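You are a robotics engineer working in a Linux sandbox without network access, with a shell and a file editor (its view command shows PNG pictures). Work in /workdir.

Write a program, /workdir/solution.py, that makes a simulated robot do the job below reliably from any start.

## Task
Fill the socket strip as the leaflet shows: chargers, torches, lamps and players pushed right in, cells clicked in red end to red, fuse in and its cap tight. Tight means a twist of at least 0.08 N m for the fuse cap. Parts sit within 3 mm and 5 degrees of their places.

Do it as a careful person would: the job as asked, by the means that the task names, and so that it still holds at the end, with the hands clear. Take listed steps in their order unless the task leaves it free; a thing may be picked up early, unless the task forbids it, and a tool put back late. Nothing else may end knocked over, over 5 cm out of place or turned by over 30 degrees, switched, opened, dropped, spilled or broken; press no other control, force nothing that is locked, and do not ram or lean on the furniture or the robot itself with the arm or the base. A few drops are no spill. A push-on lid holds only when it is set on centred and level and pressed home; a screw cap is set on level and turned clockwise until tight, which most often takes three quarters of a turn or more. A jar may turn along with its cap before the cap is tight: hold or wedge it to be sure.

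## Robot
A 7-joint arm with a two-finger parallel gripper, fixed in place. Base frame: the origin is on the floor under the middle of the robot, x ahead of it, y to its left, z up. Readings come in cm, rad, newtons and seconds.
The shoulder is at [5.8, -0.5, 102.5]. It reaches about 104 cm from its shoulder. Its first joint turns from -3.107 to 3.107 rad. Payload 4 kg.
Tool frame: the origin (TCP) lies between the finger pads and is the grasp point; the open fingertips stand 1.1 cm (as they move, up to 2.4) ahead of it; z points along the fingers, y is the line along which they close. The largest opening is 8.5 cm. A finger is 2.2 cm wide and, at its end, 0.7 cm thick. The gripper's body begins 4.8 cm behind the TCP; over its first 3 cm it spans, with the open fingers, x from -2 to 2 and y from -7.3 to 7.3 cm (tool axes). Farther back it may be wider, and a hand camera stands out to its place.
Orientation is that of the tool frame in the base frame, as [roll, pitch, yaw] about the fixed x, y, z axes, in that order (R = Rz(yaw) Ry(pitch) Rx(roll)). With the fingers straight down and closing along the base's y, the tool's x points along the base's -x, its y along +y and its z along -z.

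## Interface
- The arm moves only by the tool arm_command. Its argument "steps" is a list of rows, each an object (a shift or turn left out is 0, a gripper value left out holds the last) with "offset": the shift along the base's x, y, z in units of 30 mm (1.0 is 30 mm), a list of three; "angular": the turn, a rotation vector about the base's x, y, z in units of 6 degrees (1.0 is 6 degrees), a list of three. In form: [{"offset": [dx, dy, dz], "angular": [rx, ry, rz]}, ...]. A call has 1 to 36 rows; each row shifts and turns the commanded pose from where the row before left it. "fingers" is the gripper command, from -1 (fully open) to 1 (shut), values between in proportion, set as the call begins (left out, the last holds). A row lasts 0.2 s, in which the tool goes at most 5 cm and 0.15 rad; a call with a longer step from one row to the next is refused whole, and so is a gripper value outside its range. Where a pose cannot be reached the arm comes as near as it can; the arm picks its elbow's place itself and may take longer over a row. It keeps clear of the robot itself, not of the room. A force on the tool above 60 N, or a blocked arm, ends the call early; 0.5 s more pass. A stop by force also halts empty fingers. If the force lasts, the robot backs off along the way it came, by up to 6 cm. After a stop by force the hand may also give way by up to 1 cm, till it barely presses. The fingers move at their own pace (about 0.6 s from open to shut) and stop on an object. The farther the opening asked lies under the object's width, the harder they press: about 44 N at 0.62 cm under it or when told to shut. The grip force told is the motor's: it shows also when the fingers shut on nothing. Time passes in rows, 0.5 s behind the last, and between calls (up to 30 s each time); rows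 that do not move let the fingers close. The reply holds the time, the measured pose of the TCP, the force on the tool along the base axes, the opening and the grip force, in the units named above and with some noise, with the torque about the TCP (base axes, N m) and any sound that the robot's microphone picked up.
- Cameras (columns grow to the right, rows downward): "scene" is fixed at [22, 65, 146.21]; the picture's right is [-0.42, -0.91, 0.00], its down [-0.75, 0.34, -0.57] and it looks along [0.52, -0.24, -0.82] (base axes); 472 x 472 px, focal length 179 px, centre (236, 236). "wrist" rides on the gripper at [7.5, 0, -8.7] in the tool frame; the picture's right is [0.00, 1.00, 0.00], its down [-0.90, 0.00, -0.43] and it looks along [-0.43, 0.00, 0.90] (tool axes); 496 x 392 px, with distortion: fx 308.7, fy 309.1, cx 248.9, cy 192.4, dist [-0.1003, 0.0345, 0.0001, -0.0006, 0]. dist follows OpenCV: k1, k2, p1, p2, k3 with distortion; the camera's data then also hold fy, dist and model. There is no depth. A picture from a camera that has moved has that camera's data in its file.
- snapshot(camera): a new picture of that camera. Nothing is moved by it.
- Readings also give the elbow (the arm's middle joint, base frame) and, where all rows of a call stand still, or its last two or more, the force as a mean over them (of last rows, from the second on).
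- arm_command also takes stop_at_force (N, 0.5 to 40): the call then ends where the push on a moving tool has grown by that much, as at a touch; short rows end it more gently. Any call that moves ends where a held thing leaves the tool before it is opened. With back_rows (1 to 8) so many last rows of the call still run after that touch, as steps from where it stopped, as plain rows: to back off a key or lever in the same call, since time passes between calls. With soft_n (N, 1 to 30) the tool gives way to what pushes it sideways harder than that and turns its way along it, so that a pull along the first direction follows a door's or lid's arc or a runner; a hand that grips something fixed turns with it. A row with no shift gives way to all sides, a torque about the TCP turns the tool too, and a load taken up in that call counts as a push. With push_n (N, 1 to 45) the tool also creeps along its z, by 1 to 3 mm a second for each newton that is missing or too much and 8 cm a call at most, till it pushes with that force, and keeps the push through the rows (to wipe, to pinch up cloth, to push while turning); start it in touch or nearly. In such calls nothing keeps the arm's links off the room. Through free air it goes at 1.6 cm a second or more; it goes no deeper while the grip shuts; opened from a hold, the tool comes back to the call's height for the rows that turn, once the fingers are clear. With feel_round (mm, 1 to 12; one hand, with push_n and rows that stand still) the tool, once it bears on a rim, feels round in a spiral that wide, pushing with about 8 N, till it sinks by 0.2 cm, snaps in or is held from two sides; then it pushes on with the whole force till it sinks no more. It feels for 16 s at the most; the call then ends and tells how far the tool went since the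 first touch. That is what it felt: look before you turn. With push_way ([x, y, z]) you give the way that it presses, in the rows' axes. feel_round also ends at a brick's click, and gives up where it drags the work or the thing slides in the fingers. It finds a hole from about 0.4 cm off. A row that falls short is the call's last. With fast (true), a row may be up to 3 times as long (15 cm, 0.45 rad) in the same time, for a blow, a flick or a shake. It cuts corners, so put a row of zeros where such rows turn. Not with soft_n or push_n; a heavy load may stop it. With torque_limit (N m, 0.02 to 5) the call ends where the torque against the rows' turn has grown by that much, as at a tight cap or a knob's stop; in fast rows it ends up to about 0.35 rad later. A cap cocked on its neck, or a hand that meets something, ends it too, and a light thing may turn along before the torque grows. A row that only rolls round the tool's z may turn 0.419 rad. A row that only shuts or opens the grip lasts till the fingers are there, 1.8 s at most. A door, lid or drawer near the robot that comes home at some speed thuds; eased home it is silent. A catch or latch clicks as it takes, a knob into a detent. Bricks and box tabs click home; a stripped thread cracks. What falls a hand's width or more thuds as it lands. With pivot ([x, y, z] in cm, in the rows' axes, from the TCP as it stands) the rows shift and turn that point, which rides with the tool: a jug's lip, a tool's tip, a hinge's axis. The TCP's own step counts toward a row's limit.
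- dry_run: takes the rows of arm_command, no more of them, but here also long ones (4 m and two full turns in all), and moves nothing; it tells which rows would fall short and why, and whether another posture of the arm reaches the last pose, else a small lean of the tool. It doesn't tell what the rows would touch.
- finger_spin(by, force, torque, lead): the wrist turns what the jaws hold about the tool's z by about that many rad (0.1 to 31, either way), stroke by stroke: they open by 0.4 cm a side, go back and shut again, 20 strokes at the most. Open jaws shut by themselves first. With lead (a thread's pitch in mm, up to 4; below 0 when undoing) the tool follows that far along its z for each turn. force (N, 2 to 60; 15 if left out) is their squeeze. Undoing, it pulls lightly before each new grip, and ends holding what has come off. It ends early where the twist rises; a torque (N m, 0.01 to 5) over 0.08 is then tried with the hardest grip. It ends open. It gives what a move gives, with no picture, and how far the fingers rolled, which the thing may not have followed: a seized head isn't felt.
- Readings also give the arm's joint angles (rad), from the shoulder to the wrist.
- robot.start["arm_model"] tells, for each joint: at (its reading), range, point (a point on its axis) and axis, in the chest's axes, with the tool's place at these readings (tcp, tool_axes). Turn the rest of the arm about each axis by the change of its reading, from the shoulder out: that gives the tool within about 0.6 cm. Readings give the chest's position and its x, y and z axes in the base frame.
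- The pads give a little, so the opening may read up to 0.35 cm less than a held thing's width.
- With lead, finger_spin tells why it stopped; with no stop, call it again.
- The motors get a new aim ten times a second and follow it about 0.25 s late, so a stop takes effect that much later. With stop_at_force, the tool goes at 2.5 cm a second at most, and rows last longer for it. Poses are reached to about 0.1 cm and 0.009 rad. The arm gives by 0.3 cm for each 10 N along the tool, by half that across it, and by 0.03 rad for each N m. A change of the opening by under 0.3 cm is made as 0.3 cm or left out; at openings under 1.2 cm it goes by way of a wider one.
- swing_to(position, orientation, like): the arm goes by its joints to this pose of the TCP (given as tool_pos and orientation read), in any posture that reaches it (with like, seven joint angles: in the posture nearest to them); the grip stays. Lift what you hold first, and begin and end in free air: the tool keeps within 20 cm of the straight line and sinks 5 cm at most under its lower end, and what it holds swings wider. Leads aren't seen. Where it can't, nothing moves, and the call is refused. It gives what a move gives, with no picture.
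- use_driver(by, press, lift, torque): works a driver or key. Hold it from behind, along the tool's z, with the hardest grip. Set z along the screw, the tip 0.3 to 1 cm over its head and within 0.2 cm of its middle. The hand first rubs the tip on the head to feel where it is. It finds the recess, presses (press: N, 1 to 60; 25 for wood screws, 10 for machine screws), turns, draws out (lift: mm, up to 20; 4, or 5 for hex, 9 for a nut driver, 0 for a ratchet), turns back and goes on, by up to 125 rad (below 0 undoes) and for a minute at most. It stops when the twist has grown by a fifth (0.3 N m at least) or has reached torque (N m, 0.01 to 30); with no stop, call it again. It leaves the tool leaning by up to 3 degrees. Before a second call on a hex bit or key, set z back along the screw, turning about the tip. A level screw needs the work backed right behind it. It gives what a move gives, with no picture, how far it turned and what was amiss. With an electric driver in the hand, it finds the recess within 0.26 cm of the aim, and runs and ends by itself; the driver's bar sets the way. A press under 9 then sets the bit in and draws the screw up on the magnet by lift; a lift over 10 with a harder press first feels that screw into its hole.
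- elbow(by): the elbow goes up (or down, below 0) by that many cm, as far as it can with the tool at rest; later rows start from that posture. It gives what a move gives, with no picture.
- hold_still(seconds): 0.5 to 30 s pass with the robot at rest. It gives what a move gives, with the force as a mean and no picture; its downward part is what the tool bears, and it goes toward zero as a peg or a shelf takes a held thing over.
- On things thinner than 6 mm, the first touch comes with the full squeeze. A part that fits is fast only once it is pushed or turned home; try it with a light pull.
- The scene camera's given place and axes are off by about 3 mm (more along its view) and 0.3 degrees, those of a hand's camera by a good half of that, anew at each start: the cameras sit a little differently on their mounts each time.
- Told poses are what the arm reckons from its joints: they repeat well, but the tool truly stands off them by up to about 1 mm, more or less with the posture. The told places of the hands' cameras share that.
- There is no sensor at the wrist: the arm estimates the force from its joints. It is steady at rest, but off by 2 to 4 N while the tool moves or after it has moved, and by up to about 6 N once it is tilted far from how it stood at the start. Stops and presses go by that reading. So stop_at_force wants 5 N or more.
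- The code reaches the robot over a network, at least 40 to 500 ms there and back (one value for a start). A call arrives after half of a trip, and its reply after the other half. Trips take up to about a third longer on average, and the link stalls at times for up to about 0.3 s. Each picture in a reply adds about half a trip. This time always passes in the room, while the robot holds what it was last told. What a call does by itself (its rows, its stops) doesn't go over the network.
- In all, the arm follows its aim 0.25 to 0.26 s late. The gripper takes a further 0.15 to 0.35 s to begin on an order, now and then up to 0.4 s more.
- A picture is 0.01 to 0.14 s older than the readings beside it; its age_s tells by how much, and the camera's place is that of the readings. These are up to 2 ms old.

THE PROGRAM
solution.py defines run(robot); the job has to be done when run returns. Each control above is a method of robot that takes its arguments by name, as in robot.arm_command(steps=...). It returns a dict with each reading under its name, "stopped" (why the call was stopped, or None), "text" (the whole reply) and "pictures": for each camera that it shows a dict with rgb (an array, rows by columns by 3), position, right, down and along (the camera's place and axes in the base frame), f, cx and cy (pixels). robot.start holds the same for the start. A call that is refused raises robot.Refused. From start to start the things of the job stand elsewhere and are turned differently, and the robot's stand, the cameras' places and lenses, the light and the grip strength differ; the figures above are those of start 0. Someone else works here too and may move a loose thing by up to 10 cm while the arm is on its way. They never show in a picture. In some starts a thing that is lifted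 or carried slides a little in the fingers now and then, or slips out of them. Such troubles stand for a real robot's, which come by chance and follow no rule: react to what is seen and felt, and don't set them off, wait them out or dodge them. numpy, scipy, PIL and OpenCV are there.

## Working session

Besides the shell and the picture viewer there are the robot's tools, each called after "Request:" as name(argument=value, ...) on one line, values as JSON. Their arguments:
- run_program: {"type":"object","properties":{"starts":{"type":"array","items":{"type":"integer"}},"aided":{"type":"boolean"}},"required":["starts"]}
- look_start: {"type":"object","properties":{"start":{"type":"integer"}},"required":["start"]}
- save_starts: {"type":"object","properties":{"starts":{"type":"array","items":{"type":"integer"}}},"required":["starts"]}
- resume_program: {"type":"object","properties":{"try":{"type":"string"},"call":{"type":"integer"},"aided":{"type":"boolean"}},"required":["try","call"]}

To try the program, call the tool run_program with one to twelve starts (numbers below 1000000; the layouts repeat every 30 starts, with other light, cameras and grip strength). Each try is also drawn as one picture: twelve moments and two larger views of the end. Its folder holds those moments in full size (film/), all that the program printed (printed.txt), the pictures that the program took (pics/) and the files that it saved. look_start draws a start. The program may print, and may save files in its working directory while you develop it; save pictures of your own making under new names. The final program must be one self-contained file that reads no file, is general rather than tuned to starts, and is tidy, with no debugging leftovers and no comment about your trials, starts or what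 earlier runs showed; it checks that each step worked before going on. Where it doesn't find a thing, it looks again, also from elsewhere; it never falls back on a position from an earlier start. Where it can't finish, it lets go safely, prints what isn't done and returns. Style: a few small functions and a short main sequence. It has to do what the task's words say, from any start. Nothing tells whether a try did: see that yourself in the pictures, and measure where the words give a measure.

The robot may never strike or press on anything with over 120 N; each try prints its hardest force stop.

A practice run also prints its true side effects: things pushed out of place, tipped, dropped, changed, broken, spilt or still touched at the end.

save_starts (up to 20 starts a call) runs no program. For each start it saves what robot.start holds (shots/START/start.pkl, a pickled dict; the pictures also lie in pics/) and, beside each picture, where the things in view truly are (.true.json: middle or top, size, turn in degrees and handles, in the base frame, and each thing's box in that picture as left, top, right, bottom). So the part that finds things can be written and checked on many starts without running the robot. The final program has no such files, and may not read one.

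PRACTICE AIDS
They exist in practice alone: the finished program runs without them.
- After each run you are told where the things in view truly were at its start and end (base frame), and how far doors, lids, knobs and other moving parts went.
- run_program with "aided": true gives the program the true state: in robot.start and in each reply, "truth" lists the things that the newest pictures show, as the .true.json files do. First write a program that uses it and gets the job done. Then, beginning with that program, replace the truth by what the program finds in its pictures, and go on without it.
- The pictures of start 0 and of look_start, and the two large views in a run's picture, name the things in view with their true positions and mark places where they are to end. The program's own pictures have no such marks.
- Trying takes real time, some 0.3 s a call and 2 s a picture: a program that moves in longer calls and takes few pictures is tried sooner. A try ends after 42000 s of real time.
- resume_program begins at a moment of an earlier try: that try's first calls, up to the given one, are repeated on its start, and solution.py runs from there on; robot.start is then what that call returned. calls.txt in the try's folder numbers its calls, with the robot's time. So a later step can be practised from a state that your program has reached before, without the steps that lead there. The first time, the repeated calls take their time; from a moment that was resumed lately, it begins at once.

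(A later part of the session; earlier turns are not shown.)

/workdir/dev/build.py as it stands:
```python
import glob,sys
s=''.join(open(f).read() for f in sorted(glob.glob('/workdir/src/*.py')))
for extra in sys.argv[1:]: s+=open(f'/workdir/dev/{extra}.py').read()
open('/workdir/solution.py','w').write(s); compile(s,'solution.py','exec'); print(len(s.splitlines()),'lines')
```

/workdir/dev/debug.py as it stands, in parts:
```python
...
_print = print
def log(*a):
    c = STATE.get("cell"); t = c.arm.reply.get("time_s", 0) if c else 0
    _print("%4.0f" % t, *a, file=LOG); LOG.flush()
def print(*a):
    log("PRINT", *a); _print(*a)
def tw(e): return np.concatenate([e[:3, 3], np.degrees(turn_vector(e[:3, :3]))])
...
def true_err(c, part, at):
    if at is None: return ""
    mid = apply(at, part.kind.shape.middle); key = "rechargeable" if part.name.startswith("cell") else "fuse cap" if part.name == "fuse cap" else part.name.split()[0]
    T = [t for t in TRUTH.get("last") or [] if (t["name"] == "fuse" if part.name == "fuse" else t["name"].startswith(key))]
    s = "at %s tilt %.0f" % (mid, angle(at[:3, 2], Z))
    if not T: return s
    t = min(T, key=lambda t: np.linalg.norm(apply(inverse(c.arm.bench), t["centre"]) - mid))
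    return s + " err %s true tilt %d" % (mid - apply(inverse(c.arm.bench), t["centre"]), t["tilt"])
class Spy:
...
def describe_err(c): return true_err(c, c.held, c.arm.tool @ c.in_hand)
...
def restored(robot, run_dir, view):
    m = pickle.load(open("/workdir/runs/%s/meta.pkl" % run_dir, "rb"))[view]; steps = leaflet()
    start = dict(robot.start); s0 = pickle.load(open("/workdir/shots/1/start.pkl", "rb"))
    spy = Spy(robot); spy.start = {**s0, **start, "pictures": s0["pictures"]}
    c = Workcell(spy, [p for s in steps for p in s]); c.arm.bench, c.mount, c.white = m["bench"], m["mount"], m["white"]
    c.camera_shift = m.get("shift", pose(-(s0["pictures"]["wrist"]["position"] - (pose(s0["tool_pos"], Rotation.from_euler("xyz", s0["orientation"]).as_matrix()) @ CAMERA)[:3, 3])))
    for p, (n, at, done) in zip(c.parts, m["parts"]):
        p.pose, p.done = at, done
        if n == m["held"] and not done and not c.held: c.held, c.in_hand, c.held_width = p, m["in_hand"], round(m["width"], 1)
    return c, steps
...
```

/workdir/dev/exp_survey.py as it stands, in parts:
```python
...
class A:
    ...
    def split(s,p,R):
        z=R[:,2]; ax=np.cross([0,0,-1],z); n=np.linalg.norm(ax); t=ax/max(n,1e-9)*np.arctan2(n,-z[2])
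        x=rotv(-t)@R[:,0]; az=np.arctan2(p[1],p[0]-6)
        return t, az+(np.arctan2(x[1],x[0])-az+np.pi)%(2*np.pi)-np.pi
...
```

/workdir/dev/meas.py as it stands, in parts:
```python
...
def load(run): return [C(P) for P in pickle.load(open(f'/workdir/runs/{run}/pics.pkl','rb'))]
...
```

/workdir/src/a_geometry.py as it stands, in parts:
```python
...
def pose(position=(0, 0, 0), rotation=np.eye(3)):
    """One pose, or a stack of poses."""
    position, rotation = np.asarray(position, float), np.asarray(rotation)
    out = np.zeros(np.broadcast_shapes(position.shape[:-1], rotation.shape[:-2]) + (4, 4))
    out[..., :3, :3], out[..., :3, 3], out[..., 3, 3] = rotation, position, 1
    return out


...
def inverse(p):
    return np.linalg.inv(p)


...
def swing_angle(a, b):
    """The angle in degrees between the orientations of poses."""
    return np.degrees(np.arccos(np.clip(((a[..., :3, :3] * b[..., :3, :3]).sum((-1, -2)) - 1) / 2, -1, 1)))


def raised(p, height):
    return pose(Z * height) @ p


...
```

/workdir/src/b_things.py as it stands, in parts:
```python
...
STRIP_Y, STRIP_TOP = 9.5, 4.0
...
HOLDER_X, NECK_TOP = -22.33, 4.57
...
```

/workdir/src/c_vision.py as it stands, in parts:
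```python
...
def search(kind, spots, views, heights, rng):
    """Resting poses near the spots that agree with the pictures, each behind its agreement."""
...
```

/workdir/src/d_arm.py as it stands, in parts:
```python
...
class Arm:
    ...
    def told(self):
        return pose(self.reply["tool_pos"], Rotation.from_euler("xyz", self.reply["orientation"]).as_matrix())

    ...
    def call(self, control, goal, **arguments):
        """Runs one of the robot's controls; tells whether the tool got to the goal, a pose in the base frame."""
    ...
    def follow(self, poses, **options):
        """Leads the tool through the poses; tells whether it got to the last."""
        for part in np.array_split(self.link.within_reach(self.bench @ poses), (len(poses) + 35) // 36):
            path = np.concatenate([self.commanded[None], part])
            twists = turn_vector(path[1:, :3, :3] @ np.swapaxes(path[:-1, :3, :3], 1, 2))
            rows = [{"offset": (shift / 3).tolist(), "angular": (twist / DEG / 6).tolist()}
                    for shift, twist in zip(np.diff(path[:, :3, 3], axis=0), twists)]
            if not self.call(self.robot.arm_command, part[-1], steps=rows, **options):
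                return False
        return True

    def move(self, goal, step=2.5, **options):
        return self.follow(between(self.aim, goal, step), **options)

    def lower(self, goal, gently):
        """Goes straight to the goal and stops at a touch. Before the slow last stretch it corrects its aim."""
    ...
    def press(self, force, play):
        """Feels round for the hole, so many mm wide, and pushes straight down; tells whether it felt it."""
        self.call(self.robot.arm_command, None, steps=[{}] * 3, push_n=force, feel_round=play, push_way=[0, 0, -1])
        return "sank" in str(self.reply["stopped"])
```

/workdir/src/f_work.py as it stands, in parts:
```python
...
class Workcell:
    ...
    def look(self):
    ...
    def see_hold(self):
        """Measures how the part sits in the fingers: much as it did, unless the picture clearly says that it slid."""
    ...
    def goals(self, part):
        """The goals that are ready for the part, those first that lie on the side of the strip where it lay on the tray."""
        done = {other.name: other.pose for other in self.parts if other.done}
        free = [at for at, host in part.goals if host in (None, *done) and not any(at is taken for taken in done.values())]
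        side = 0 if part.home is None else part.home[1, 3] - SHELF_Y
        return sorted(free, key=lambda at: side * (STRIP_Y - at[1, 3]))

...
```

Request:
run_program(starts=[2,3,6,8], aided=true)

```text
start 2: the program ran to its end; ended at 3414 s after 1397 calls; force stops 0; side effects: none; picture: runs/019_start2/film.png
truly, at the start (base frame, cm): black usb charger middle [41.6, -44.7, 76.7], turned -135.0 degrees; red usb torch middle [43.7, -24.8, 73.8], turned -118.0 degrees; green usb lamp middle [55.9, -18.4, 77.7], turned -135.0 degrees; teal cell charger middle [27.0, -59.3, 76.9], turned -135.0 degrees; rechargeable cell middle [30.6, -46.9, 74.9], turned -135.0 degrees; rechargeable cell middle [27.4, -43.6, 74.9], turned 45.0 degrees; white usb charger middle [63.0, -27.4, 75.4], turned 110.0 degrees; blue usb player middle [41.7, -32.5, 76.9], turned -135.0 degrees; yellow usb torch middle [54.4, -25.3, 73.8], turned -126.0 degrees; purple cell charger middle [49.0, -37.3, 76.9], turned -135.0 degrees; rechargeable cell middle [24.5, -52.7, 74.9], turned 45.0 degrees; rechargeable cell middle [21.5, -49.8, 74.9], turned -135.0 degrees; grey usb charger middle [34.2, -52.0, 76.7], turned -135.0 degrees; pink usb player middle [38.2, -36.1, 76.9], turned -135.0 degrees; orange usb lamp middle [48.8, -25.4, 77.7], turned -135.0 degrees; fuse cap middle [24.8, -74.2, 74.1], turned -90.0 degrees
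truly, at the end (base frame, cm): black usb charger middle [57.8, -41.9, 77.7], turned -135.0 degrees; red usb torch middle [47.7, -19.6, 73.8], turned 35.0 degrees; green usb lamp middle [56.6, -43.2, 84.0], turned -135.0 degrees; teal cell charger middle [52.1, -47.6, 77.9], turned -135.0 degrees; rechargeable cell middle [53.1, -48.7, 80.5], turned -135.0 degrees; rechargeable cell middle [51.0, -46.6, 80.5], turned -134.0 degrees; white usb charger middle [46.2, -53.5, 77.7], turned -135.0 degrees; blue usb player middle [47.3, -52.5, 83.0], turned -135.0 degrees; yellow usb torch middle [45.2, -54.5, 83.2], turned 45.0 degrees; purple cell charger middle [40.5, -59.2, 77.9], turned -135.0 degrees; rechargeable cell middle [41.5, -60.3, 80.5], turned -135.0 degrees; rechargeable cell middle [39.4, -58.2, 80.5], turned -136.0 degrees; grey usb charger middle [34.6, -65.1, 77.7], turned -135.0 degrees; pink usb player middle [35.4, -64.0, 83.1], turned -135.0 degrees; orange usb lamp middle [33.6, -66.2, 83.8], turned -135.0 degrees; fuse cap middle [64.1, -35.6, 78.1], turned -137.0 degrees
the measured one)
fuse cap: it did not go onto its thread
fuse cap: it did not go onto its thread
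fuse cap: it did not go onto its thread
fuse cap: it did not go onto its thread
fuse cap: it did not go onto its thread
fuse cap: it did not go onto its thread
fuse cap: it did not go onto its thread
fuse cap: it did not go onto its thread
fuse cap: it did not go onto its thread
fuse cap: it did not go onto its thread
fuse cap: it did not go onto its thread
fuse cap: it did not go onto its thread
fuse cap: there is no room to put it down
fuse cap: it did not go onto its thread
fuse cap: it did not go onto its thread
fuse cap: it did not go onto its thread
blue player: it did not click in
blue player: it did not click in
blue player: it did not click in
blue player: it did not click in
green lamp: it did not click in
blue player: it did not click in
blue player: it did not click in
blue player: it did not click in
blue player: it did not click in
red torch: there is no way to take it
blue player: it did not click in
blue player: it did not click in
blue player: it did not click in
blue player: it did not click in
red torch: there is no way to take it
blue player: it did not click in
blue player: it did not click in
blue player: it did not click in
blue player: it did not click in
red torch: the fingers closed to 6.04 cm, not 6.9 cm
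blue player: it did not click in
red torch: it did not click in
red torch: it did not click in
red torch: it did not click in
red torch: it did not click in
red torch: there is no way to take it
red torch: there is no way to take it
red torch: there is no way to take it
red torch: there is no way to take it
yellow torch: there is no way to take it
yellow torch: the fingers met something on their way down
yellow torch: there is no way to take it
yellow torch: it slipped out of the fingers
yellow torch: it did not click in
yellow torch: it cannot be put there as it is held
yellow torch: it cannot be put there as it is held
yellow torch: it cannot be put there as it is held
yellow torch: the arm was stopped on its way (stopped in row 22: the arm was blocked (forearm on something outside); the commanded pose is now the measured one)
yellow torch: the arm was stopped on its way (stopped in row 3: the arm was blocked (forearm on something outside); the commanded pose is now the measured one)
yellow torch: the arm was stopped on its way (stopped in row 3: the arm was blocked; the commanded pose is now the measured one)
Not done: red torch.

start 3: the program ran to its end; ended at 4392 s after 1803 calls; force stops 1, the hardest at 60 N; side effects: none; picture: runs/019_start3/film.png
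truly, at the start (base frame, cm): black usb charger middle [48.2, 38.0, 76.7], turned -45.0 degrees; red usb torch middle [32.5, 41.7, 77.1], turned -45.0 degrees; green usb lamp middle [21.9, 52.3, 77.7], turned -45.0 degrees; teal cell charger middle [62.9, 23.4, 76.9], turned -45.0 degrees; rechargeable cell middle [50.4, 27.1, 74.9], turned -45.0 degrees; rechargeable cell middle [47.2, 23.9, 74.9], turned 135.0 degrees; white usb charger middle [32.6, 61.4, 75.6], turned -165.0 degrees; blue usb player middle [36.1, 38.2, 76.9], turned -45.0 degrees; yellow usb torch middle [26.5, 39.4, 73.8], turned 130.0 degrees; purple cell charger middle [40.8, 45.5, 76.9], turned -45.0 degrees; rechargeable cell middle [56.3, 21.0, 74.9], turned 135.0 degrees; rechargeable cell middle [53.3, 17.9, 74.9], turned -45.0 degrees; grey usb charger middle [55.6, 30.7, 76.7], turned -45.0 degrees; pink usb player middle [39.6, 34.6, 76.9], turned -45.0 degrees; orange usb lamp middle [29.0, 45.3, 77.7], turned -45.0 degrees; fuse cap middle [60.4, 9.5, 74.9], turned -166.0 degrees
truly, at the end (base frame, cm): black usb charger middle [45.5, 54.2, 77.7], turned -45.0 degrees; red usb torch middle [44.3, 55.4, 83.2], turned -45.0 degrees; green usb lamp middle [24.1, 49.7, 75.2], turned -15.0 degrees; teal cell charger middle [51.2, 48.5, 77.9], turned -45.0 degrees; rechargeable cell middle [63.9, 38.0, 80.5], turned -45.0 degrees; rechargeable cell middle [61.7, 35.9, 80.5], turned -44.0 degrees; white usb charger middle [57.1, 42.6, 77.7], turned -45.0 degrees; blue usb player middle [53.5, 45.1, 80.1], turned -43.0 degrees; yellow usb torch middle [29.0, 45.3, 77.2], turned 135.0 degrees; purple cell charger middle [62.8, 36.9, 77.9], turned -45.0 degrees; rechargeable cell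 middle [52.2, 49.6, 80.5], turned -46.0 degrees; rechargeable cell middle [50.1, 47.4, 80.5], turned -44.0 degrees; grey usb charger middle [68.7, 31.1, 77.7], turned -45.0 degrees; pink usb player middle [67.7, 32.2, 83.0], turned 135.0 degrees; orange usb lamp middle [69.6, 30.2, 83.8], turned 135.0 degrees; fuse cap middle [39.1, 60.6, 78.1], turned 87.0 degrees
not go onto its thread
fuse cap: it did not go onto its thread
teal charger: it did not click in
cell 1: the arm was stopped on its way (stopped in row 8: the held thing left the tool; the commanded pose is now the measured one)
cell 1: it slipped out of the fingers
red torch: it did not click in
green lamp: it did not click in
green lamp: it did not click in
green lamp: it cannot be put there as it is held
green lamp: it cannot be put there as it is held
green lamp: it cannot be put there as it is held
green lamp: it cannot be put there as it is held
green lamp: it did not click in
green lamp: it did not click in
green lamp: it did not click in
green lamp: it did not click in
green lamp: it did not click in
green lamp: it did not click in
green lamp: it did not click in
green lamp: it did not click in
green lamp: it cannot be put there as it is held
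green lamp: it did not click in
green lamp: it did not click in
green lamp: it did not click in
green lamp: it did not click in
green lamp: there is no way to take it
green lamp: it did not click in
green lamp: it did not click in
green lamp: it did not click in
green lamp: it did not click in
pink player: the arm was stopped on its way (stopped in row 11: the held thing left the tool; the commanded pose is now the measured one)
pink player: it slipped out of the fingers
orange lamp: it did not click in
yellow torch: it slipped out of the fingers
yellow torch: it did not click in
yellow torch: it cannot be put there as it is held
yellow torch: it cannot be put there as it is held
yellow torch: it cannot be put there as it is held
yellow torch: it did not click in
yellow torch: it cannot be put there as it is held
yellow torch: it cannot be put there as it is held
yellow torch: it cannot be put there as it is held
yellow torch: it did not click in
yellow torch: the robot refused a move (it found no way there; nothing moved)
yellow torch: the robot refused a move (it found no way there; nothing moved)
yellow torch: the robot refused a move (it found no way there; nothing moved)
yellow torch: the robot refused a move (it found no way there; nothing moved)
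yellow torch: it did not click in
yellow torch: it did not click in
yellow torch: it did not click in
yellow torch: it did not click in
yellow torch: the fingers closed to 6.16 cm, not 6.9 cm
yellow torch: it did not click in
yellow torch: it did not click in
yellow torch: it did not click in
yellow torch: it did not click in
Not done: green lamp, yellow torch.

start 6: the program ran to its end; ended at 2487 s after 1153 calls; force stops 0; side effects: none; picture: runs/019_start6/film.png
truly, at the start (base frame, cm): fuse middle [66.5, 14.8, 75.1], turned -45.0 degrees; black usb charger middle [55.3, 38.0, 76.7], turned -45.0 degrees; red usb torch middle [36.1, 38.9, 73.8], turned 133.0 degrees; green usb lamp middle [29.0, 52.3, 77.7], turned -45.0 degrees; teal cell charger middle [84.5, 21.0, 75.6], turned 141.0 degrees; rechargeable cell middle [57.5, 27.1, 74.9], turned -45.0 degrees; rechargeable cell middle [54.2, 23.9, 74.9], turned 135.0 degrees; white usb charger middle [40.6, 52.8, 76.7], turned -45.0 degrees; blue usb player middle [43.1, 38.2, 76.9], turned -45.0 degrees; yellow usb torch middle [30.1, 41.8, 73.6], turned -132.0 degrees; purple cell charger middle [47.9, 45.5, 76.9], turned -45.0 degrees; rechargeable cell middle [63.4, 21.0, 74.9], turned 135.0 degrees; rechargeable cell middle [60.4, 17.9, 74.9], turned -45.0 degrees; grey usb charger middle [62.6, 30.7, 76.7], turned -45.0 degrees; pink usb player middle [46.7, 34.6, 76.9], turned -45.0 degrees; orange usb lamp middle [36.1, 45.3, 77.7], turned -45.0 degrees
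truly, at the end (base frame, cm): black usb charger middle [52.5, 54.2, 77.7], turned -45.0 degrees; red usb torch middle [36.5, 40.4, 73.8], turned 132.0 degrees; green usb lamp middle [53.5, 53.3, 83.8], turned -45.0 degrees; teal cell charger middle [58.3, 48.5, 77.9], turned -45.0 degrees; rechargeable cell middle [70.9, 38.0, 80.5], turned -45.0 degrees; rechargeable cell middle [57.2, 47.5, 80.5], turned -45.0 degrees; white usb charger middle [64.1, 42.6, 77.7], turned -45.0 degrees; blue usb player middle [63.2, 43.6, 83.0], turned -44.0 degrees; yellow usb torch middle [26.5, 49.7, 75.1], turned -44.0 degrees; purple cell charger middle [69.9, 36.9, 77.9], turned -45.0 degrees; rechargeable cell middle [59.4, 49.6, 80.5], turned -45.0 degrees; rechargeable cell middle [68.8, 35.9, 80.5], turned -44.0 degrees; grey usb charger middle [75.7, 31.0, 77.7], turned -45.0 degrees; orange usb lamp middle [76.7, 30.1, 83.8], turned -45.0 degrees; fuse cap middle [46.2, 60.6, 78.1], turned -100.0 degrees
fuse cap: the fingers closed to 0.0 cm, not 2.6 cm
black charger: it slipped out of the fingers
blue player: it did not click in
blue player: it did not click in
blue player: it did not click in
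red torch: the fingers met something on their way down
red torch: the fingers closed to 6.04 cm, not 6.9 cm
red torch: the fingers closed to 0.0 cm, not 1.2 cm
red torch: there is no way to take it
red torch: the fingers closed to 6.08 cm, not 6.9 cm
red torch: there is no way to take it
red torch: there is no way to take it
red torch: there is no way to take it
pink player: it did not click in
pink player: it did not click in
pink player: it did not click in
pink player: it did not click in
yellow torch: it slipped out of the fingers
yellow torch: it slipped out of the fingers
yellow torch: it did not click in
yellow torch: it did not click in
yellow torch: it cannot be put there as it is held
yellow torch: it cannot be put there as it is held
yellow torch: it did not click in
yellow torch: it did not click in
yellow torch: it did not click in
yellow torch: it cannot be put there as it is held
yellow torch: it cannot be put there as it is held
yellow torch: it cannot be put there as it is held
yellow torch: it cannot be put there as it is held
yellow torch: it cannot be put there as it is held
yellow torch: it did not go down into its place
yellow torch: the arm was stopped on its way (stopped in row 12: the arm was blocked (forearm on something outside); the commanded pose is now the measured one)
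yellow torch: the arm was stopped on its way (stopped in row 12: the arm was blocked (forearm on something outside); the commanded pose is now the measured one)
yellow torch: the arm was stopped on its way (stopped in row 14: the arm was blocked (forearm on something outside); the commanded pose is now the measured one)
Not done: red torch, yellow torch.

start 8: the program ran to its end; ended at 2308 s after 1228 calls; force stops 0; side effects: none; picture: runs/019_start8/film.png
truly, at the start (base frame, cm): black usb charger middle [48.2, 31.0, 76.7], turned -45.0 degrees; red usb torch middle [33.6, 38.9, 73.8], turned 126.0 degrees; green usb lamp middle [21.9, 45.3, 77.7], turned -45.0 degrees; teal cell charger middle [62.9, 16.4, 76.9], turned -45.0 degrees; rechargeable cell middle [50.4, 20.0, 74.9], turned -45.0 degrees; rechargeable cell middle [47.2, 16.8, 74.9], turned 135.0 degrees; white usb charger middle [33.5, 45.7, 76.7], turned -45.0 degrees; blue usb player middle [36.1, 31.1, 76.9], turned -45.0 degrees; yellow usb torch middle [25.4, 41.7, 77.1], turned -45.0 degrees; purple cell charger middle [40.8, 38.4, 76.9], turned -45.0 degrees; rechargeable cell middle [56.3, 13.9, 74.9], turned 135.0 degrees; rechargeable cell middle [52.1, 12.0, 74.9], turned -45.0 degrees; grey usb charger middle [55.6, 23.6, 76.7], turned -45.0 degrees; pink usb player middle [39.6, 27.6, 76.9], turned -45.0 degrees; orange usb lamp middle [29.0, 38.2, 77.7], turned -45.0 degrees; fuse cap middle [58.2, 0.8, 74.3], turned -44.0 degrees
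truly, at the end (base frame, cm): fuse middle [34.6, 51.4, 73.3], turned -65.0 degrees; black usb charger middle [45.4, 47.2, 77.7], turned -45.0 degrees; red usb torch middle [33.4, 39.3, 73.8], turned 126.0 degrees; green usb lamp middle [46.5, 46.2, 83.8], turned -45.0 degrees; teal cell charger middle [51.2, 41.5, 77.9], turned -45.0 degrees; rechargeable cell middle [63.9, 30.9, 80.5], turned -45.0 degrees; rechargeable cell middle [50.1, 40.4, 80.5], turned -45.0 degrees; white usb charger middle [57.0, 35.6, 77.7], turned -45.0 degrees; blue usb player middle [56.2, 36.8, 83.1], turned -45.0 degrees; yellow usb torch middle [25.5, 41.8, 77.1], turned -45.0 degrees; purple cell charger middle [62.8, 29.9, 77.9], turned -45.0 degrees; rechargeable cell middle [52.2, 42.5, 80.5], turned -45.0 degrees; rechargeable cell middle [61.7, 28.8, 80.5], turned -45.0 degrees; grey usb charger middle [68.7, 24.0, 77.7], turned -45.0 degrees; pink usb player middle [67.7, 25.0, 83.0], turned -45.0 degrees; orange usb lamp middle [69.7, 23.0, 83.8], turned -45.0 degrees
fuse cap: the robot refused a move (it found no way there; nothing moved)
fuse cap: it did not go onto its thread
cell 4: it slipped out of the fingers
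cell 4: it slipped out of the fingers
red torch: the fingers closed to 5.98 cm, not 6.9 cm
red torch: there is no way to take it
red torch: there is no way to take it
red torch: there is no way to take it
red torch: there is no way to take it
red torch: there is no way to take it
red torch: there is no way to take it
red torch: there is no way to take it
pink player: the fingers met something on their way down
orange lamp: it did not click in
yellow torch: it was not found
yellow torch: it was not found
yellow torch: the fingers met something on their way down
yellow torch: the fingers met something on their way down
yellow torch: it was not found
yellow torch: the fingers met something on their way down
yellow torch: it was not found
yellow torch: it was not found
Not done: red torch, yellow torch.
```

```bash
cd /workdir && sed -i 's/    log("PRINT", \*a); _print(\*a)/    log("PRINT", *a)\n    if a[0].startswith(("Not done", "All parts", "Stopped")): _print(*a)/' dev/debug.py && cat > dev/sec.py <<'E'
import sys,re
# sec.py RUN name [maxlines] [skip regex]: the log sections of one part
L=open(f'/workdir/runs/{sys.argv[1]}/log.txt').read().splitlines(); on=False; out=[]
skip=sys.argv[4] if len(sys.argv)>4 else 'lag'
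for l in L:
    if '== FIT' in l: on=sys.argv[2] in l
    if on and not re.search(skip,l) and not ('  find' in l and sys.argv[2] not in l):
        l=re.sub(r"stopped in row (\d+): the force on the tool changed.*?ask\S*","TOUCH",l); l=re.sub(r"stopped in row \d+: it sank and bears again.*?sides;","SANK",l)
        out.append(re.sub(r' +',' ',l.replace('arm_command','').replace('true tilt','tt'))[:170])
a,_,b=(sys.argv[3] if len(sys.argv)>3 else '60').rpartition(':')
print('\n'.join(out[int(a or 0):int(b)]))
E
python dev/sec.py 019_start2 "fuse cap" 40; grep -h "lag" runs/019_start2/log.txt | head -12
```

```text
 109 == FIT fuse cap #48
 119 find fuse cap 0.72 at [32.78 8.98 1.04] tilt 2 err [-0.08 0.03 0.02] tt 0 views [19, 20]
 119 plan [32.57 8.69 2.92] lean 12 slant 1 yaw 60 w 2.6 -> goal 0.2s
 138 hold 0.67 moved [-0.04 0. -0.01 0. -0.08 -0. ] w 2.57 at [-22.46 9.49 8.4 ] tilt 0 err [ 0.05 -0.01 -0.02] tt 2 view 22
 140 put [-22.15 9.39 7.33] lean 10 slant 0 yaw 150
 145 #65 z 7.30 F [0.3, -5.3, 5.1] Tz 0.17 w 2.57 {'went': [-0.28, -0.02, -0.29]}
 162 PRINT fuse cap: it did not go onto its thread
 165 hold 0.66 moved [ 0. 0. 0.01 -0.02 -0.03 -0. ] w 2.57 at [-22.35 9.14 7.58] tilt 1 err [ 0.09 -0.01 -0.03] tt 1 view 23
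 166 put [-22.14 9.39 7.34] lean 10 slant -0 yaw 150
 171 #72 z 7.29 F [0.1, -0.2, 6.0] Tz 0.0 w 2.57 {'went': [-0.15, -0.09, -0.31]}
 188 PRINT fuse cap: it did not go onto its thread
 191 hold 0.70 moved [ 0.01 0. 0. -0.01 0.03 0.01] w 2.57 at [-22.11 9.43 7.72] tilt 0 err [ 0.04 -0. 0. ] tt 1 view 24
 192 put [-22.14 9.38 7.34] lean 10 slant -0 yaw 150
 198 #79 z 7.26 F [-0.9, -4.6, 5.8] Tz 0.03 w 2.57 {'went': [-0.15, -0.07, -0.3]}
 215 PRINT fuse cap: it did not go onto its thread
 218 hold 0.67 moved [ 0.01 0. 0.02 -0.01 -0.02 0. ] w 2.57 at [-22.52 9.24 7.72] tilt 0 err [ 0.06 -0.05 0. ] tt 1 view 25
 219 put [-22.12 9.37 7.36] lean 10 slant -0 yaw 150
 224 #86 z 7.26 F [3.3, -3.9, 7.5] Tz -0.11 w 2.57 {'went': [-0.25, -0.05, -0.29]}
 242 PRINT fuse cap: it did not go onto its thread
 250 hold 0.65 moved [ 0. 0. 0.01 -0.02 -0.01 -0. ] w 2.57 at [31.63 7.95 2.26] tilt 1 err [-0.03 -0.08 -0.06] tt 1 view 26
 251 put [31.63 8.16 3.07] lean 10 slant -0 yaw 75
 260 == FIT fuse cap #95
 266 find fuse cap 0.71 at [31.81 8.51 1.06] tilt 0 err [-0.06 -0.01 0.04] tt 0 views [27, 28]
 266 plan [31.67 8.26 2.95] lean 10 slant -0 yaw 60 w 2.6 -> goal 0.1s
 284 hold 0.67 moved [-0.02 0. -0.01 0. -0.04 0. ] w 2.64 at [-22.33 9.4 8.42] tilt 0 err [-0.03 -0.03 0.01] tt 1 view 30
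 286 put [-22.07 9.35 7.29] lean 10 slant 0 yaw 150
 291 #112 z 7.27 F [2.0, -5.1, 7.8] Tz 0.1 w 2.64 {'went': [-0.13, -0.03, -0.31]}
 308 PRINT fuse cap: it did not go onto its thread
 311 hold 0.67 moved [-0.02 0. 0. -0.01 -0.07 -0. ] w 2.64 at [-22.31 9.09 7.54] tilt 1 err [0.05 0.02 0.03] tt 1 view 31
 312 put [-22.09 9.36 7.3 ] lean 10 slant -0 yaw 150
 317 #119 z 7.26 F [-2.9, -4.5, 6.5] Tz -0.02 w 2.64 {'went': [-0.14, -0.05, -0.3]}
 334 PRINT fuse cap: it did not go onto its thread
 337 hold 0.66 moved [ 0.08 0. 0.04 -0.01 0.09 0. ] w 2.64 at [-22.29 9.49 5.35] tilt 1 err [-0.07 -0.01 0.04] tt 0 view 32
 339 put [-22.02 9.32 7.32] lean 10 slant -0 yaw 150
 340 #125 z 7.31 F [2.1, -5.9, -4.0] Tz 0.09 w 2.64 TOUCH 
 341 #126 z 7.29 F [-5.4, -0.7, 6.3] Tz 0.03 w 2.64 {'went': [0.0, 0.0, -0.01]}
 359 PRINT fuse cap: it did not go onto its thread
 362 hold 0.65 moved [ 0.03 0. 0.01 -0.01 0.04 0. ] w 2.64 at [-22.28 9.5 5.37] tilt 1 err [-0.06 -0. 0.05] tt 0 view 33
 363 put [-22. 9.3 7.33] lean 10 slant -0 yaw 150
 364 #132 z 7.32 F [-0.1, -3.7, -1.8] Tz 0.22 w 2.64 TOUCH 
  87       lag [-0.1  -0.02 -0.14] 0.2 [-1.22  0.89  0.25  1.36 -0.25  0.93  0.22]
  89       lag [ 0.06 -0.01  0.03] 0.2 [-1.23  0.9   0.25  1.36 -0.25  0.91  0.23]
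 101       lag [ 0.06 -0.    0.01] 0.3 [-0.46  1.11  0.29  0.71 -0.27  1.35 -0.65]
 105       lag [ 0.   -0.    0.04] 0.3 [-0.46  1.13  0.29  0.73 -0.27  1.3  -0.65]
 126       lag [ 0.01 -0.13 -0.07] 0.1 [-1.24  1.23  0.26  0.65 -0.26  1.07  0.1 ]
 129       lag [0.06 0.03 0.08] 0.1 [-1.25  1.25  0.26  0.64 -0.26  1.06  0.1 ]
 141       lag [-0.09 -0.04  0.01] 0.4 [-0.67  1.01 -0.14  0.96 -0.02  1.07  0.87]
 145       lag [-0.11  0.05  0.24] 0.4 [-0.67  1.03 -0.14  0.98 -0.02  1.02  0.88]
 167       lag [-0.   -0.33 -0.8 ] 1.4 [-0.67  1.02 -0.14  0.97 -0.01  1.06  0.89]
 171       lag [-0.   -0.01  0.24] 0.2 [-0.67  1.03 -0.14  0.98 -0.02  1.02  0.88]
 194       lag [ 0.25 -0.08 -0.71] 1.3 [-0.67  1.01 -0.13  0.96 -0.02  1.06  0.85]
 198       lag [-0.   -0.04  0.22] 0.2 [-0.67  1.03 -0.14  0.99 -0.02  1.02  0.88]
```

```bash
cd /workdir && python dev/sec.py 019_start2 "blue player" 22 xxx; echo; python dev/sec.py 019_start6 "blue player" 22 xxx
```

```text
1602 == FIT blue player #603
1609 find blue player 0.78 at [-8.66 -8.49 3.86] tilt 0 err [-0.06 0.06 0.05] tt 0 views [126, 127]
1609 plan [-8.66 -8.47 6.22] lean 0 slant -0 yaw 180 w 2.5 -> goal 0.3s
1621 lag [-0.14 0.07 -0.07] 0.3 [-0.63 0.71 0.17 1.69 -0.15 0.76 1.64]
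1623 lag [ 0.04 0.01 -0. ] 0.3 [-0.64 0.73 0.16 1.7 -0.16 0.73 1.66]
1629 hold 0.64 moved [-0.07 0. -0.04 -0.02 0.56 0.01] w 2.48 at [ 1.62 9.59 12.47] tilt 1 err [-0.06 -0.02 0.06] tt 0 view 129
1630 put [ 1.51 9.5 12.25] lean 1 slant -0 yaw -180
1632 lag [-0. 0.12 -0.07] 0.1 [-0.84 1.03 0.18 0.75 -0.14 1.38 1.75]
1632 #619 z 13.09 F [-2.6, -2.5, -1.0] Tz 0.01 w 2.48 TOUCH 
1635 #620 z 12.70 F [-0.4, -2.3, 0.3] Tz -0.07 w 2.48 SANK {'went': [0.46, -0.38, -0.32]}
1647 PRINT blue player: it did not click in
1650 hold 0.67 moved [0.03 0. 0.01 0.02 0.86 0.01] w 2.48 at [ 1.51 9.6 12.34] tilt 1 err [-0.03 -0.02 0.02] tt 1 view 130
1652 put [ 1.5 9.5 12.26] lean 1 slant -0 yaw -180
1653 lag [-0.01 0.06 -0.08] 0.1 [-0.84 1.02 0.16 0.76 -0.12 1.36 1.74]
1653 #626 z 13.04 F [-0.7, -2.5, -0.8] Tz -0.13 w 2.48 TOUCH 
1656 #627 z 12.91 F [6.9, -0.2, 5.5] Tz 0.09 w 2.48 {'went': [-0.26, 0.11, -0.09]}
1673 PRINT blue player: it did not click in
1676 hold 0.64 moved [-0.01 -0. 0.01 0.02 -0.1 -0.01] w 2.48 at [ 2.25 9.07 11.83] tilt 1 err [-0.06 0.09 0.01] tt 3 view 131
1677 put [ 1.5 9.5 12.27] lean 1 slant 0 yaw -180
1678 lag [ 0.68 -0.41 -0.64] 1.5 [-0.85 1.03 0.15 0.75 -0.09 1.38 1.73]
1678 #633 z 13.06 F [-1.6, -4.0, 0.0] Tz -0.03 w 2.48 TOUCH 
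1682 #634 z 12.92 F [1.6, -0.3, 8.8] Tz -0.01 w 2.48 {'went': [-0.23, 0.08, -0.08]}

 888 == FIT blue player #408
 895 find blue player 0.79 at [-8.66 -8.49 3.8 ] tilt 1 err [-0.03 0.11 0.13] tt 0 views [95, 96]
 895 plan [-8.68 -8.83 6.62] lean 10 slant 0 yaw 90 w 1.2 -> goal 0.3s
 905 lag [-0.02 0.08 -0.15] 0.2 [ 1.05 0.71 0.37 1.74 -0.43 0.58 0.34]
 907 lag [-0.05 0.01 -0.04] 0.3 [ 1.04 0.72 0.35 1.75 -0.43 0.55 0.35]
 913 hold 0.61 moved [-0. 0. -0. -0.01 0.08 -0. ] w 1.2 at [ 1.62 9.6 12.44] tilt 0 err [-0.02 0.17 0.07] tt 0 view 98
 914 put [ 1.57 9.2 12.75] lean 10 slant -0 yaw 90
 916 lag [0.04 0.01 0.02] 0.1 [ 0.77 1.02 0.39 0.79 -0.38 1.22 0.3 ]
 916 #424 z 13.51 F [0.4, -0.2, 4.3] Tz 0.24 w 1.2 TOUCH 
 919 #425 z 12.89 F [0.0, -1.8, 3.6] Tz 0.19 w 1.2 SANK {'went': [0.34, 0.61, -0.56]}
 932 PRINT blue player: it did not click in
 936 hold 0.54 moved [ 0.2 0. -0.28 -0.03 -1.9 0.01] w 1.2 at [ 1.64 9.65 10.51] tilt 2 err [-0.07 0.29 0.44] tt 1 view 99
 937 put [ 1.57 8.97 12.43] lean 12 slant -0 yaw 90
 938 lag [ 0.07 0.01 -1.53] 0.4 [ 0.76 1. 0.34 0.88 -0.36 1.11 0.32]
 938 #431 z 13.05 F [1.5, -0.5, -2.8] Tz 0.15 w 1.2 TOUCH 
 940 #432 z 12.86 F [10.2, 0.1, 7.1] Tz 0.19 w 1.2 {'went': [-0.29, -0.33, -0.16]}
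 957 PRINT blue player: it did not click in
 960 hold 0.56 moved [ 0.04 -0. 0.06 0. 2.72 -0.01] w 1.2 at [ 0.84 8.82 11.34] tilt 1 err [-0.09 0.24 0.37] tt 2 view 100
 961 put [ 1.57 9.04 12.5 ] lean 9 slant -0 yaw 90
 961 #437 z 13.62 F [-0.5, -1.2, 3.5] Tz 0.02 w 1.2 TOUCH 
 963 #438 z 13.61 F [-0.3, 2.6, 7.0] Tz 0.03 w 1.2 {'went': [-0.07, -0.07, -0.02]}
 980 PRINT blue player: it did not click in
```

```bash
cd /workdir && python - <<'E'
s=open('dev/debug.py').read()
s=s.replace('pickle.load(open("/workdir/shots/1/start.pkl", "rb"))','pickle.load(open("/workdir/shots/%d/start.pkl" % (int(run_dir.split("start")[1]) % 30), "rb"))')
s=s.replace('c.arm.bench, c.mount, c.white = m["bench"], m["mount"], m["white"]','c.arm.bench, c.mount, c.white, c.unknown_height = m["bench"], m["mount"], m["white"], 0')
s+='''
def part_named(c, name): return next(p for p in c.parts if p.name == name)
def force(c):
    c.arm.reply = c.robot.hold_still(seconds=0.6); return c.arm.bench[:3, :3].T @ c.arm.reply["ft_force"]
'''
open('dev/debug.py','w').write(s)
E
cat > dev/x.py <<'E'
def run(robot):
    c, steps = restored(robot, "019_start2", 129); a = c.arm
    c.see_hold(); goal = c.goals(c.held)[0]; tool = min((goal @ t @ inverse(c.in_hand) for t in c.held.kind.twins), key=lambda t: swing_angle(t, a.aim))
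    for dx, dy in [(x, 0) for x in (0, -.2, -.1, .1, .2)] + [(0, y) for y in (-.3, -.2, -.1, .1, .2)]:
        t = pose([dx, dy, 0]) @ tool
        a.move(raised(t, 2.0), 0.5); a.move(raised(t, 1.3), 0.2); f0 = force(c); a.commanded = a.told(); out = []
        for h in (1.0, 0.6, 0.3):
            a.move(raised(t, h), 0.1); f = force(c) - f0; out.append("%s F%s" % ((a.tool - tool)[:3, 3], f.round()))
        _print(dx, dy, " | ".join(out), a.heard)
        if "snap" in a.heard: break
E
python dev/build.py debug x; sed -n '612,622p' runs/019_start2/calls.txt
```

```text
1471 lines
612 1622.9 s arm_command
613 1624.2 s arm_command
614 1625.7 s arm_command
615 1629.1 s arm_command
616 1629.3 s snapshot
617 1630.3 s arm_command
618 1631.6 s arm_command
619 1634.6 s arm_command
620 1647.2 s arm_command
621 1648.6 s arm_command
622 1650.2 s arm_command
```

Request:
resume_program(try="019_start2", call=615, aided=true)

```text
start 2: the program ran to its end; ended at 1756 s after 91 calls; force stops 0; side effects: cs blue player is still touched; picture: runs/020_start2/film.png
truly, at the start (base frame, cm): black usb charger middle [41.6, -44.7, 76.7], turned -135.0 degrees; red usb torch middle [43.7, -24.8, 73.8], turned -118.0 degrees; green usb lamp middle [55.9, -18.4, 77.7], turned -135.0 degrees; teal cell charger middle [27.0, -59.3, 76.9], turned -135.0 degrees; rechargeable cell middle [30.6, -46.9, 74.9], turned -135.0 degrees; rechargeable cell middle [27.4, -43.6, 74.9], turned 45.0 degrees; white usb charger middle [63.0, -27.4, 75.4], turned 110.0 degrees; blue usb player middle [41.7, -32.5, 76.9], turned -135.0 degrees; yellow usb torch middle [54.4, -25.3, 73.8], turned -126.0 degrees; purple cell charger middle [49.0, -37.3, 76.9], turned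 -135.0 degrees; rechargeable cell middle [24.5, -52.7, 74.9], turned 45.0 degrees; rechargeable cell middle [21.5, -49.8, 74.9], turned -135.0 degrees; grey usb charger middle [34.2, -52.0, 76.7], turned -135.0 degrees; pink usb player middle [38.2, -36.1, 76.9], turned -135.0 degrees; orange usb lamp middle [48.8, -25.4, 77.7], turned -135.0 degrees; fuse cap middle [24.8, -74.2, 74.1], turned -90.0 degrees
truly, at the end (base frame, cm): black usb charger middle [57.8, -41.9, 77.7], turned -135.0 degrees; red usb torch middle [43.7, -24.8, 73.8], turned -118.0 degrees; green usb lamp middle [55.9, -18.4, 77.7], turned -135.0 degrees; teal cell charger middle [52.1, -47.6, 77.9], turned -135.0 degrees; rechargeable cell middle [53.1, -48.7, 80.5], turned -135.0 degrees; rechargeable cell middle [51.0, -46.6, 80.5], turned -134.0 degrees; white usb charger middle [46.2, -53.5, 77.7], turned -135.0 degrees; blue usb player middle [47.6, -52.6, 83.9], turned -135.0 degrees; yellow usb torch middle [54.4, -25.3, 73.8], turned -126.0 degrees; purple cell charger middle [40.5, -59.2, 77.9], turned -135.0 degrees; rechargeable cell middle [41.5, -60.3, 80.5], turned -135.0 degrees; rechargeable cell middle [39.4, -58.2, 80.5], turned -136.0 degrees; grey usb charger middle [34.6, -65.1, 77.7], turned -135.0 degrees; pink usb player middle [38.2, -36.1, 76.9], turned -135.0 degrees; orange usb lamp middle [48.8, -25.4, 77.7], turned -135.0 degrees; leaflet middle [68.0, -66.3, 86.3], turned -119.0 degrees
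0 0 [-0.    0.03  1.04] F[ 1. -1. -1.] | [0.08 0.01 0.84] F[ 2. -0.  2.] | [0.08 0.05 0.77] F[ 2. -0.  5.] 
-0.2 0 [-0.25 -0.05  1.  ] F[-1.  2.  0.] | [-0.25 -0.01  0.89] F[-1.  2.  4.] | [-0.26 -0.    0.89] F[-1.  1.  9.] 
-0.1 0 [-0.11  0.03  0.96] F[-0.  0. -1.] | [0.06 0.08 0.82] F[ 0. -0.  3.] | [0.05 0.08 0.78] F[1. 0. 6.] 
0.1 0 [0.07 0.08 0.97] F[-0.  0.  0.] | [0.08 0.09 0.82] F[ 0. -2.  5.] | [0.06 0.09 0.77] F[ 1. -1.  7.] 
0.2 0 [0.24 0.03 1.01] F[-0. -0. -0.] | [0.13 0.05 0.84] F[-1. -0.  2.] | [0.14 0.08 0.75] F[-2. -1.  6.] 
0 -0.3 [-0.01 -0.29  1.04] F[-0. -1.  2.] | [-0.01 -0.26  0.91] F[-0. -1.  6.] | [ 0.03 -0.16  0.75] F[ 0. -0.  6.] 
0 -0.2 [ 0.01 -0.17  1.  ] F[-2.  0. -0.] | [ 0.06 -0.2   0.82] F[1. 1. 2.] | [ 0.05 -0.18  0.77] F[0. 1. 5.] 
0 -0.1 [ 0.01 -0.04  0.99] F[ 0.  0. -1.] | [ 0.05 -0.01  0.83] F[-1.  1.  3.] | [0.05 0.02 0.76] F[-2.  0.  6.] 
0 0.1 [-0.    0.11  1.04] F[1. 1. 0.] | [0.03 0.1  0.81] F[1. 0. 3.] | [0.04 0.13 0.79] F[-0. -2.  7.] 
0 0.2 [-0.04  0.24  0.99] F[1. 1. 2.] | [-0.06  0.27  0.88] F[0. 1. 5.] | [-0.06  0.32  0.88] F[0. 0. 9.]
```

```bash
cd /workdir
cat > dev/x.py <<'E'
def run(robot):
    c, steps = restored(robot, "019_start2", 129); a = c.arm
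    c.see_hold(); goal = c.goals(c.held)[0]; tool = min((goal @ t @ inverse(c.in_hand) for t in c.held.kind.twins), key=lambda t: swing_angle(t, a.aim))
    def show(tag):
        _print(tag, (a.tool - tool)[:3, 3], tw(a.tool @ inverse(tool))[3:], "F", (a.bench[:3, :3].T @ a.reply["ft_force"]).round(), "w", a.width, a.heard, str(a.reply["stopped"])[:60], a.reply["time_s"])
    def up():
        for _ in range(3): a.commanded = a.told(); a.move(raised(tool, 2.5), 0.5); show(" up")
    a.move(raised(tool, 2.5)); a.lower(tool, 2.8); show("touch")
    a.press(32, 4); show("spiral"); _print(a.reply["text"][:700]); c.look(); _print(describe_err(c)); up(); a.heard = ""
    a.lower(tool, 2.8); show("touch")
    for f in (10, 16, 22, 28, 34, 40):
        a.call(a.robot.arm_command, None, steps=[{}] * 5, push_n=f, push_way=[0, 0, -1]); show(f)
        if "snap" in a.heard: break
    up()
E
python dev/build.py debug x
```

```text
1475 lines
```

Request:
resume_program(try="019_start2", call=615, aided=true)

```text
start 2: the program ran to its end; ended at 1667 s after 19 calls; force stops 0; side effects: cs blue player is still touched; picture: runs/021_start2/film.png
truly, at the start (base frame, cm): black usb charger middle [41.6, -44.7, 76.7], turned -135.0 degrees; red usb torch middle [43.7, -24.8, 73.8], turned -118.0 degrees; green usb lamp middle [55.9, -18.4, 77.7], turned -135.0 degrees; teal cell charger middle [27.0, -59.3, 76.9], turned -135.0 degrees; rechargeable cell middle [30.6, -46.9, 74.9], turned -135.0 degrees; rechargeable cell middle [27.4, -43.6, 74.9], turned 45.0 degrees; white usb charger middle [63.0, -27.4, 75.4], turned 110.0 degrees; blue usb player middle [41.7, -32.5, 76.9], turned -135.0 degrees; yellow usb torch middle [54.4, -25.3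, 73.8], turned -126.0 degrees; purple cell charger middle [49.0, -37.3, 76.9], turned -135.0 degrees; rechargeable cell middle [24.5, -52.7, 74.9], turned 45.0 degrees; rechargeable cell middle [21.5, -49.8, 74.9], turned -135.0 degrees; grey usb charger middle [34.2, -52.0, 76.7], turned -135.0 degrees; pink usb player middle [38.2, -36.1, 76.9], turned -135.0 degrees; orange usb lamp middle [48.8, -25.4, 77.7], turned -135.0 degrees; fuse cap middle [24.8, -74.2, 74.1], turned -90.0 degrees
truly, at the end (base frame, cm): black usb charger middle [57.8, -41.9, 77.7], turned -135.0 degrees; red usb torch middle [43.7, -24.8, 73.8], turned -118.0 degrees; green usb lamp middle [55.9, -18.4, 77.7], turned -135.0 degrees; teal cell charger middle [52.1, -47.6, 77.9], turned -135.0 degrees; rechargeable cell middle [53.1, -48.7, 80.5], turned -135.0 degrees; rechargeable cell middle [51.0, -46.6, 80.5], turned -134.0 degrees; white usb charger middle [46.2, -53.5, 77.7], turned -135.0 degrees; blue usb player middle [47.6, -52.2, 88.0], turned -135.0 degrees; yellow usb torch middle [54.4, -25.3, 73.8], turned -126.0 degrees; purple cell charger middle [40.5, -59.2, 77.9], turned -135.0 degrees; rechargeable cell middle [41.5, -60.3, 80.5], turned -135.0 degrees; rechargeable cell middle [39.4, -58.2, 80.5], turned -136.0 degrees; grey usb charger middle [34.6, -65.1, 77.7], turned -135.0 degrees; pink usb player middle [38.2, -36.1, 76.9], turned -135.0 degrees; orange usb lamp middle [48.8, -25.4, 77.7], turned -135.0 degrees; fuse cap middle [64.1, -35.6, 78.1], turned -137.0 degrees
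touch [0.03 0.08 0.83] [-0.34 -0.31 -0.1 ] F [3. 1. 0.] w 2.48  stopped in row 11: the force on the tool changed by as much  1634.6
spiral [ 0.22 -0.37  0.5 ] [ 3.86  1.35 -0.1 ] F [ 3.  1. -1.] w 2.48  stopped in row 3: it sank and bears again, or is held from t 1644.5
time_s: 1644.5
tool_pos: [46.91, -52.3, 85.83]
orientation: [3.075, -0.014, 0.785]
ft_force: [-1.1, -2.5, -1.1]
mean force: [-2.05, -2.88, 5.64]
ft_torque: [0.29, -0.08, 0.07]
width: 2.48
finger_force: 49.3
joint angles: [-0.864, 0.962, 0.143, 0.929, -0.154, 1.196, 1.778]
elbow: [27.99, -26.59, 126.5]
joints allow a turn about the tool's z of: [5.236, -1.571]
the tool went since the first touch: [-0.44, 0.17, -0.29]
chest position: [0.0, 0.0, 102.49]
chest axes: [[1.0, 0.0, 0.0], [0.0, 1.0, 0.0], [0.0, 0.0, 1.0]]
stopped in row 3: it sank and bears again, or is held from two sides; the commanded pose is now the measured one
at [ 1.74  9.29 10.45] tilt 4 err [-0.01  0.02  0.04] true tilt 4
 up [-0.02  0.01  2.4 ] [-0.16  0.32 -0.1 ] F [ 3.  3. -4.] w 2.48  None 1646.5
 up [0.01 0.03 2.49] [ 0.25 -0.37 -0.04] F [ 1.  2. -2.] w 2.48  None 1647.4
 up [0.04 0.01 2.54] [-0.22 -0.14 -0.1 ] F [ 2.  2. -2.] w 2.48  None 1648.2
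touch [0.09 0.05 0.78] [0.25 0.04 0.42] F [ 2.  1. -2.] w 2.48  stopped in row 12: the force on the tool changed by as much  1652.6
10 [0.09 0.01 0.72] [ 0.42 -0.02  0.42] F [ 3. -2. 10.] w 2.48  None 1654.2
16 [ 0.1  -0.    0.68] [ 0.31 -0.02  0.31] F [ 2. -5. 15.] w 2.48  None 1655.9
22 [ 0.06 -0.01  0.63] [ 0.19 -0.14  0.31] F [ 2. -8. 22.] w 2.48  None 1657.6
28 [ 0.1  -0.    0.36] [ 0.19 -0.14  0.31] F [  2. -10.  28.] w 2.48  None 1659.3
34 [ 0.12  0.01 -0.22] [ 0.42 -0.14  0.31] F [  2. -10.  30.] w 2.48 snap None 1661.0
 up [ 0.14  0.01 -0.21] [0.13 0.04 0.13] F [ 4.  2. -2.] w 2.48 snap None 1662.9
 up [ 0.14 -0.07  0.2 ] [-0.56 -0.25  0.01] F [  7.  11. -18.] w 2.48 snap None 1664.8
 up [-0.38  0.01  4.81] [-0.05  0.95 -0.27] F [ 3.  1. -1.] w 2.48 snappop None 1666.4
```

```bash
cd /workdir
cat > dev/x.py <<'E'
def run(robot):
    c, steps = restored(robot, "019_start2", 22); a = c.arm
    c.see_hold(); goal = pose([HOLDER_X, STRIP_Y, 4.3]); tool = min((goal @ t @ inverse(c.in_hand) for t in c.held.kind.twins), key=lambda t: swing_angle(t, a.aim))
    for dx, dy in [(x, 0) for x in (.6, .3, -.3, -.15, .15)] + [(0, y) for y in (-.3, .3, 0)]:
        t = pose([dx, dy, 0]) @ tool
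        a.move(raised(t, 1.0), 0.5); a.move(raised(t, .8), 0.2); f0 = force(c); a.commanded = a.told(); out = []
        for h in (0.3, 0, -0.3):
            a.move(raised(t, h), 0.1); f = force(c) - f0; out.append("%s F%s" % ((a.tool - tool)[:3, 3], f.round()))
        _print(dx, dy, " | ".join(out), a.heard)
    def show(tag):
        _print(tag, (a.tool - tool)[:3, 3], tw(a.tool @ inverse(tool))[3:], "F", (a.bench[:3, :3].T @ a.reply["ft_force"]).round(), "w", a.width, a.heard, str(a.reply["stopped"])[:60], a.reply["time_s"])
    for f in (4, 6, 8, 12, 16, 2):
        a.call(a.robot.arm_command, None, steps=[{}] * 5, push_n=f, push_way=[0, 0, -1]); show(f); c.look(); _print(describe_err(c))
E
python dev/build.py debug x; sed -n '60,64p' runs/019_start2/calls.txt
```

```text
1474 lines
60 138.3 s arm_command
61 138.6 s snapshot
62 139.6 s arm_command
63 140.9 s arm_command
64 144.6 s arm_command
```

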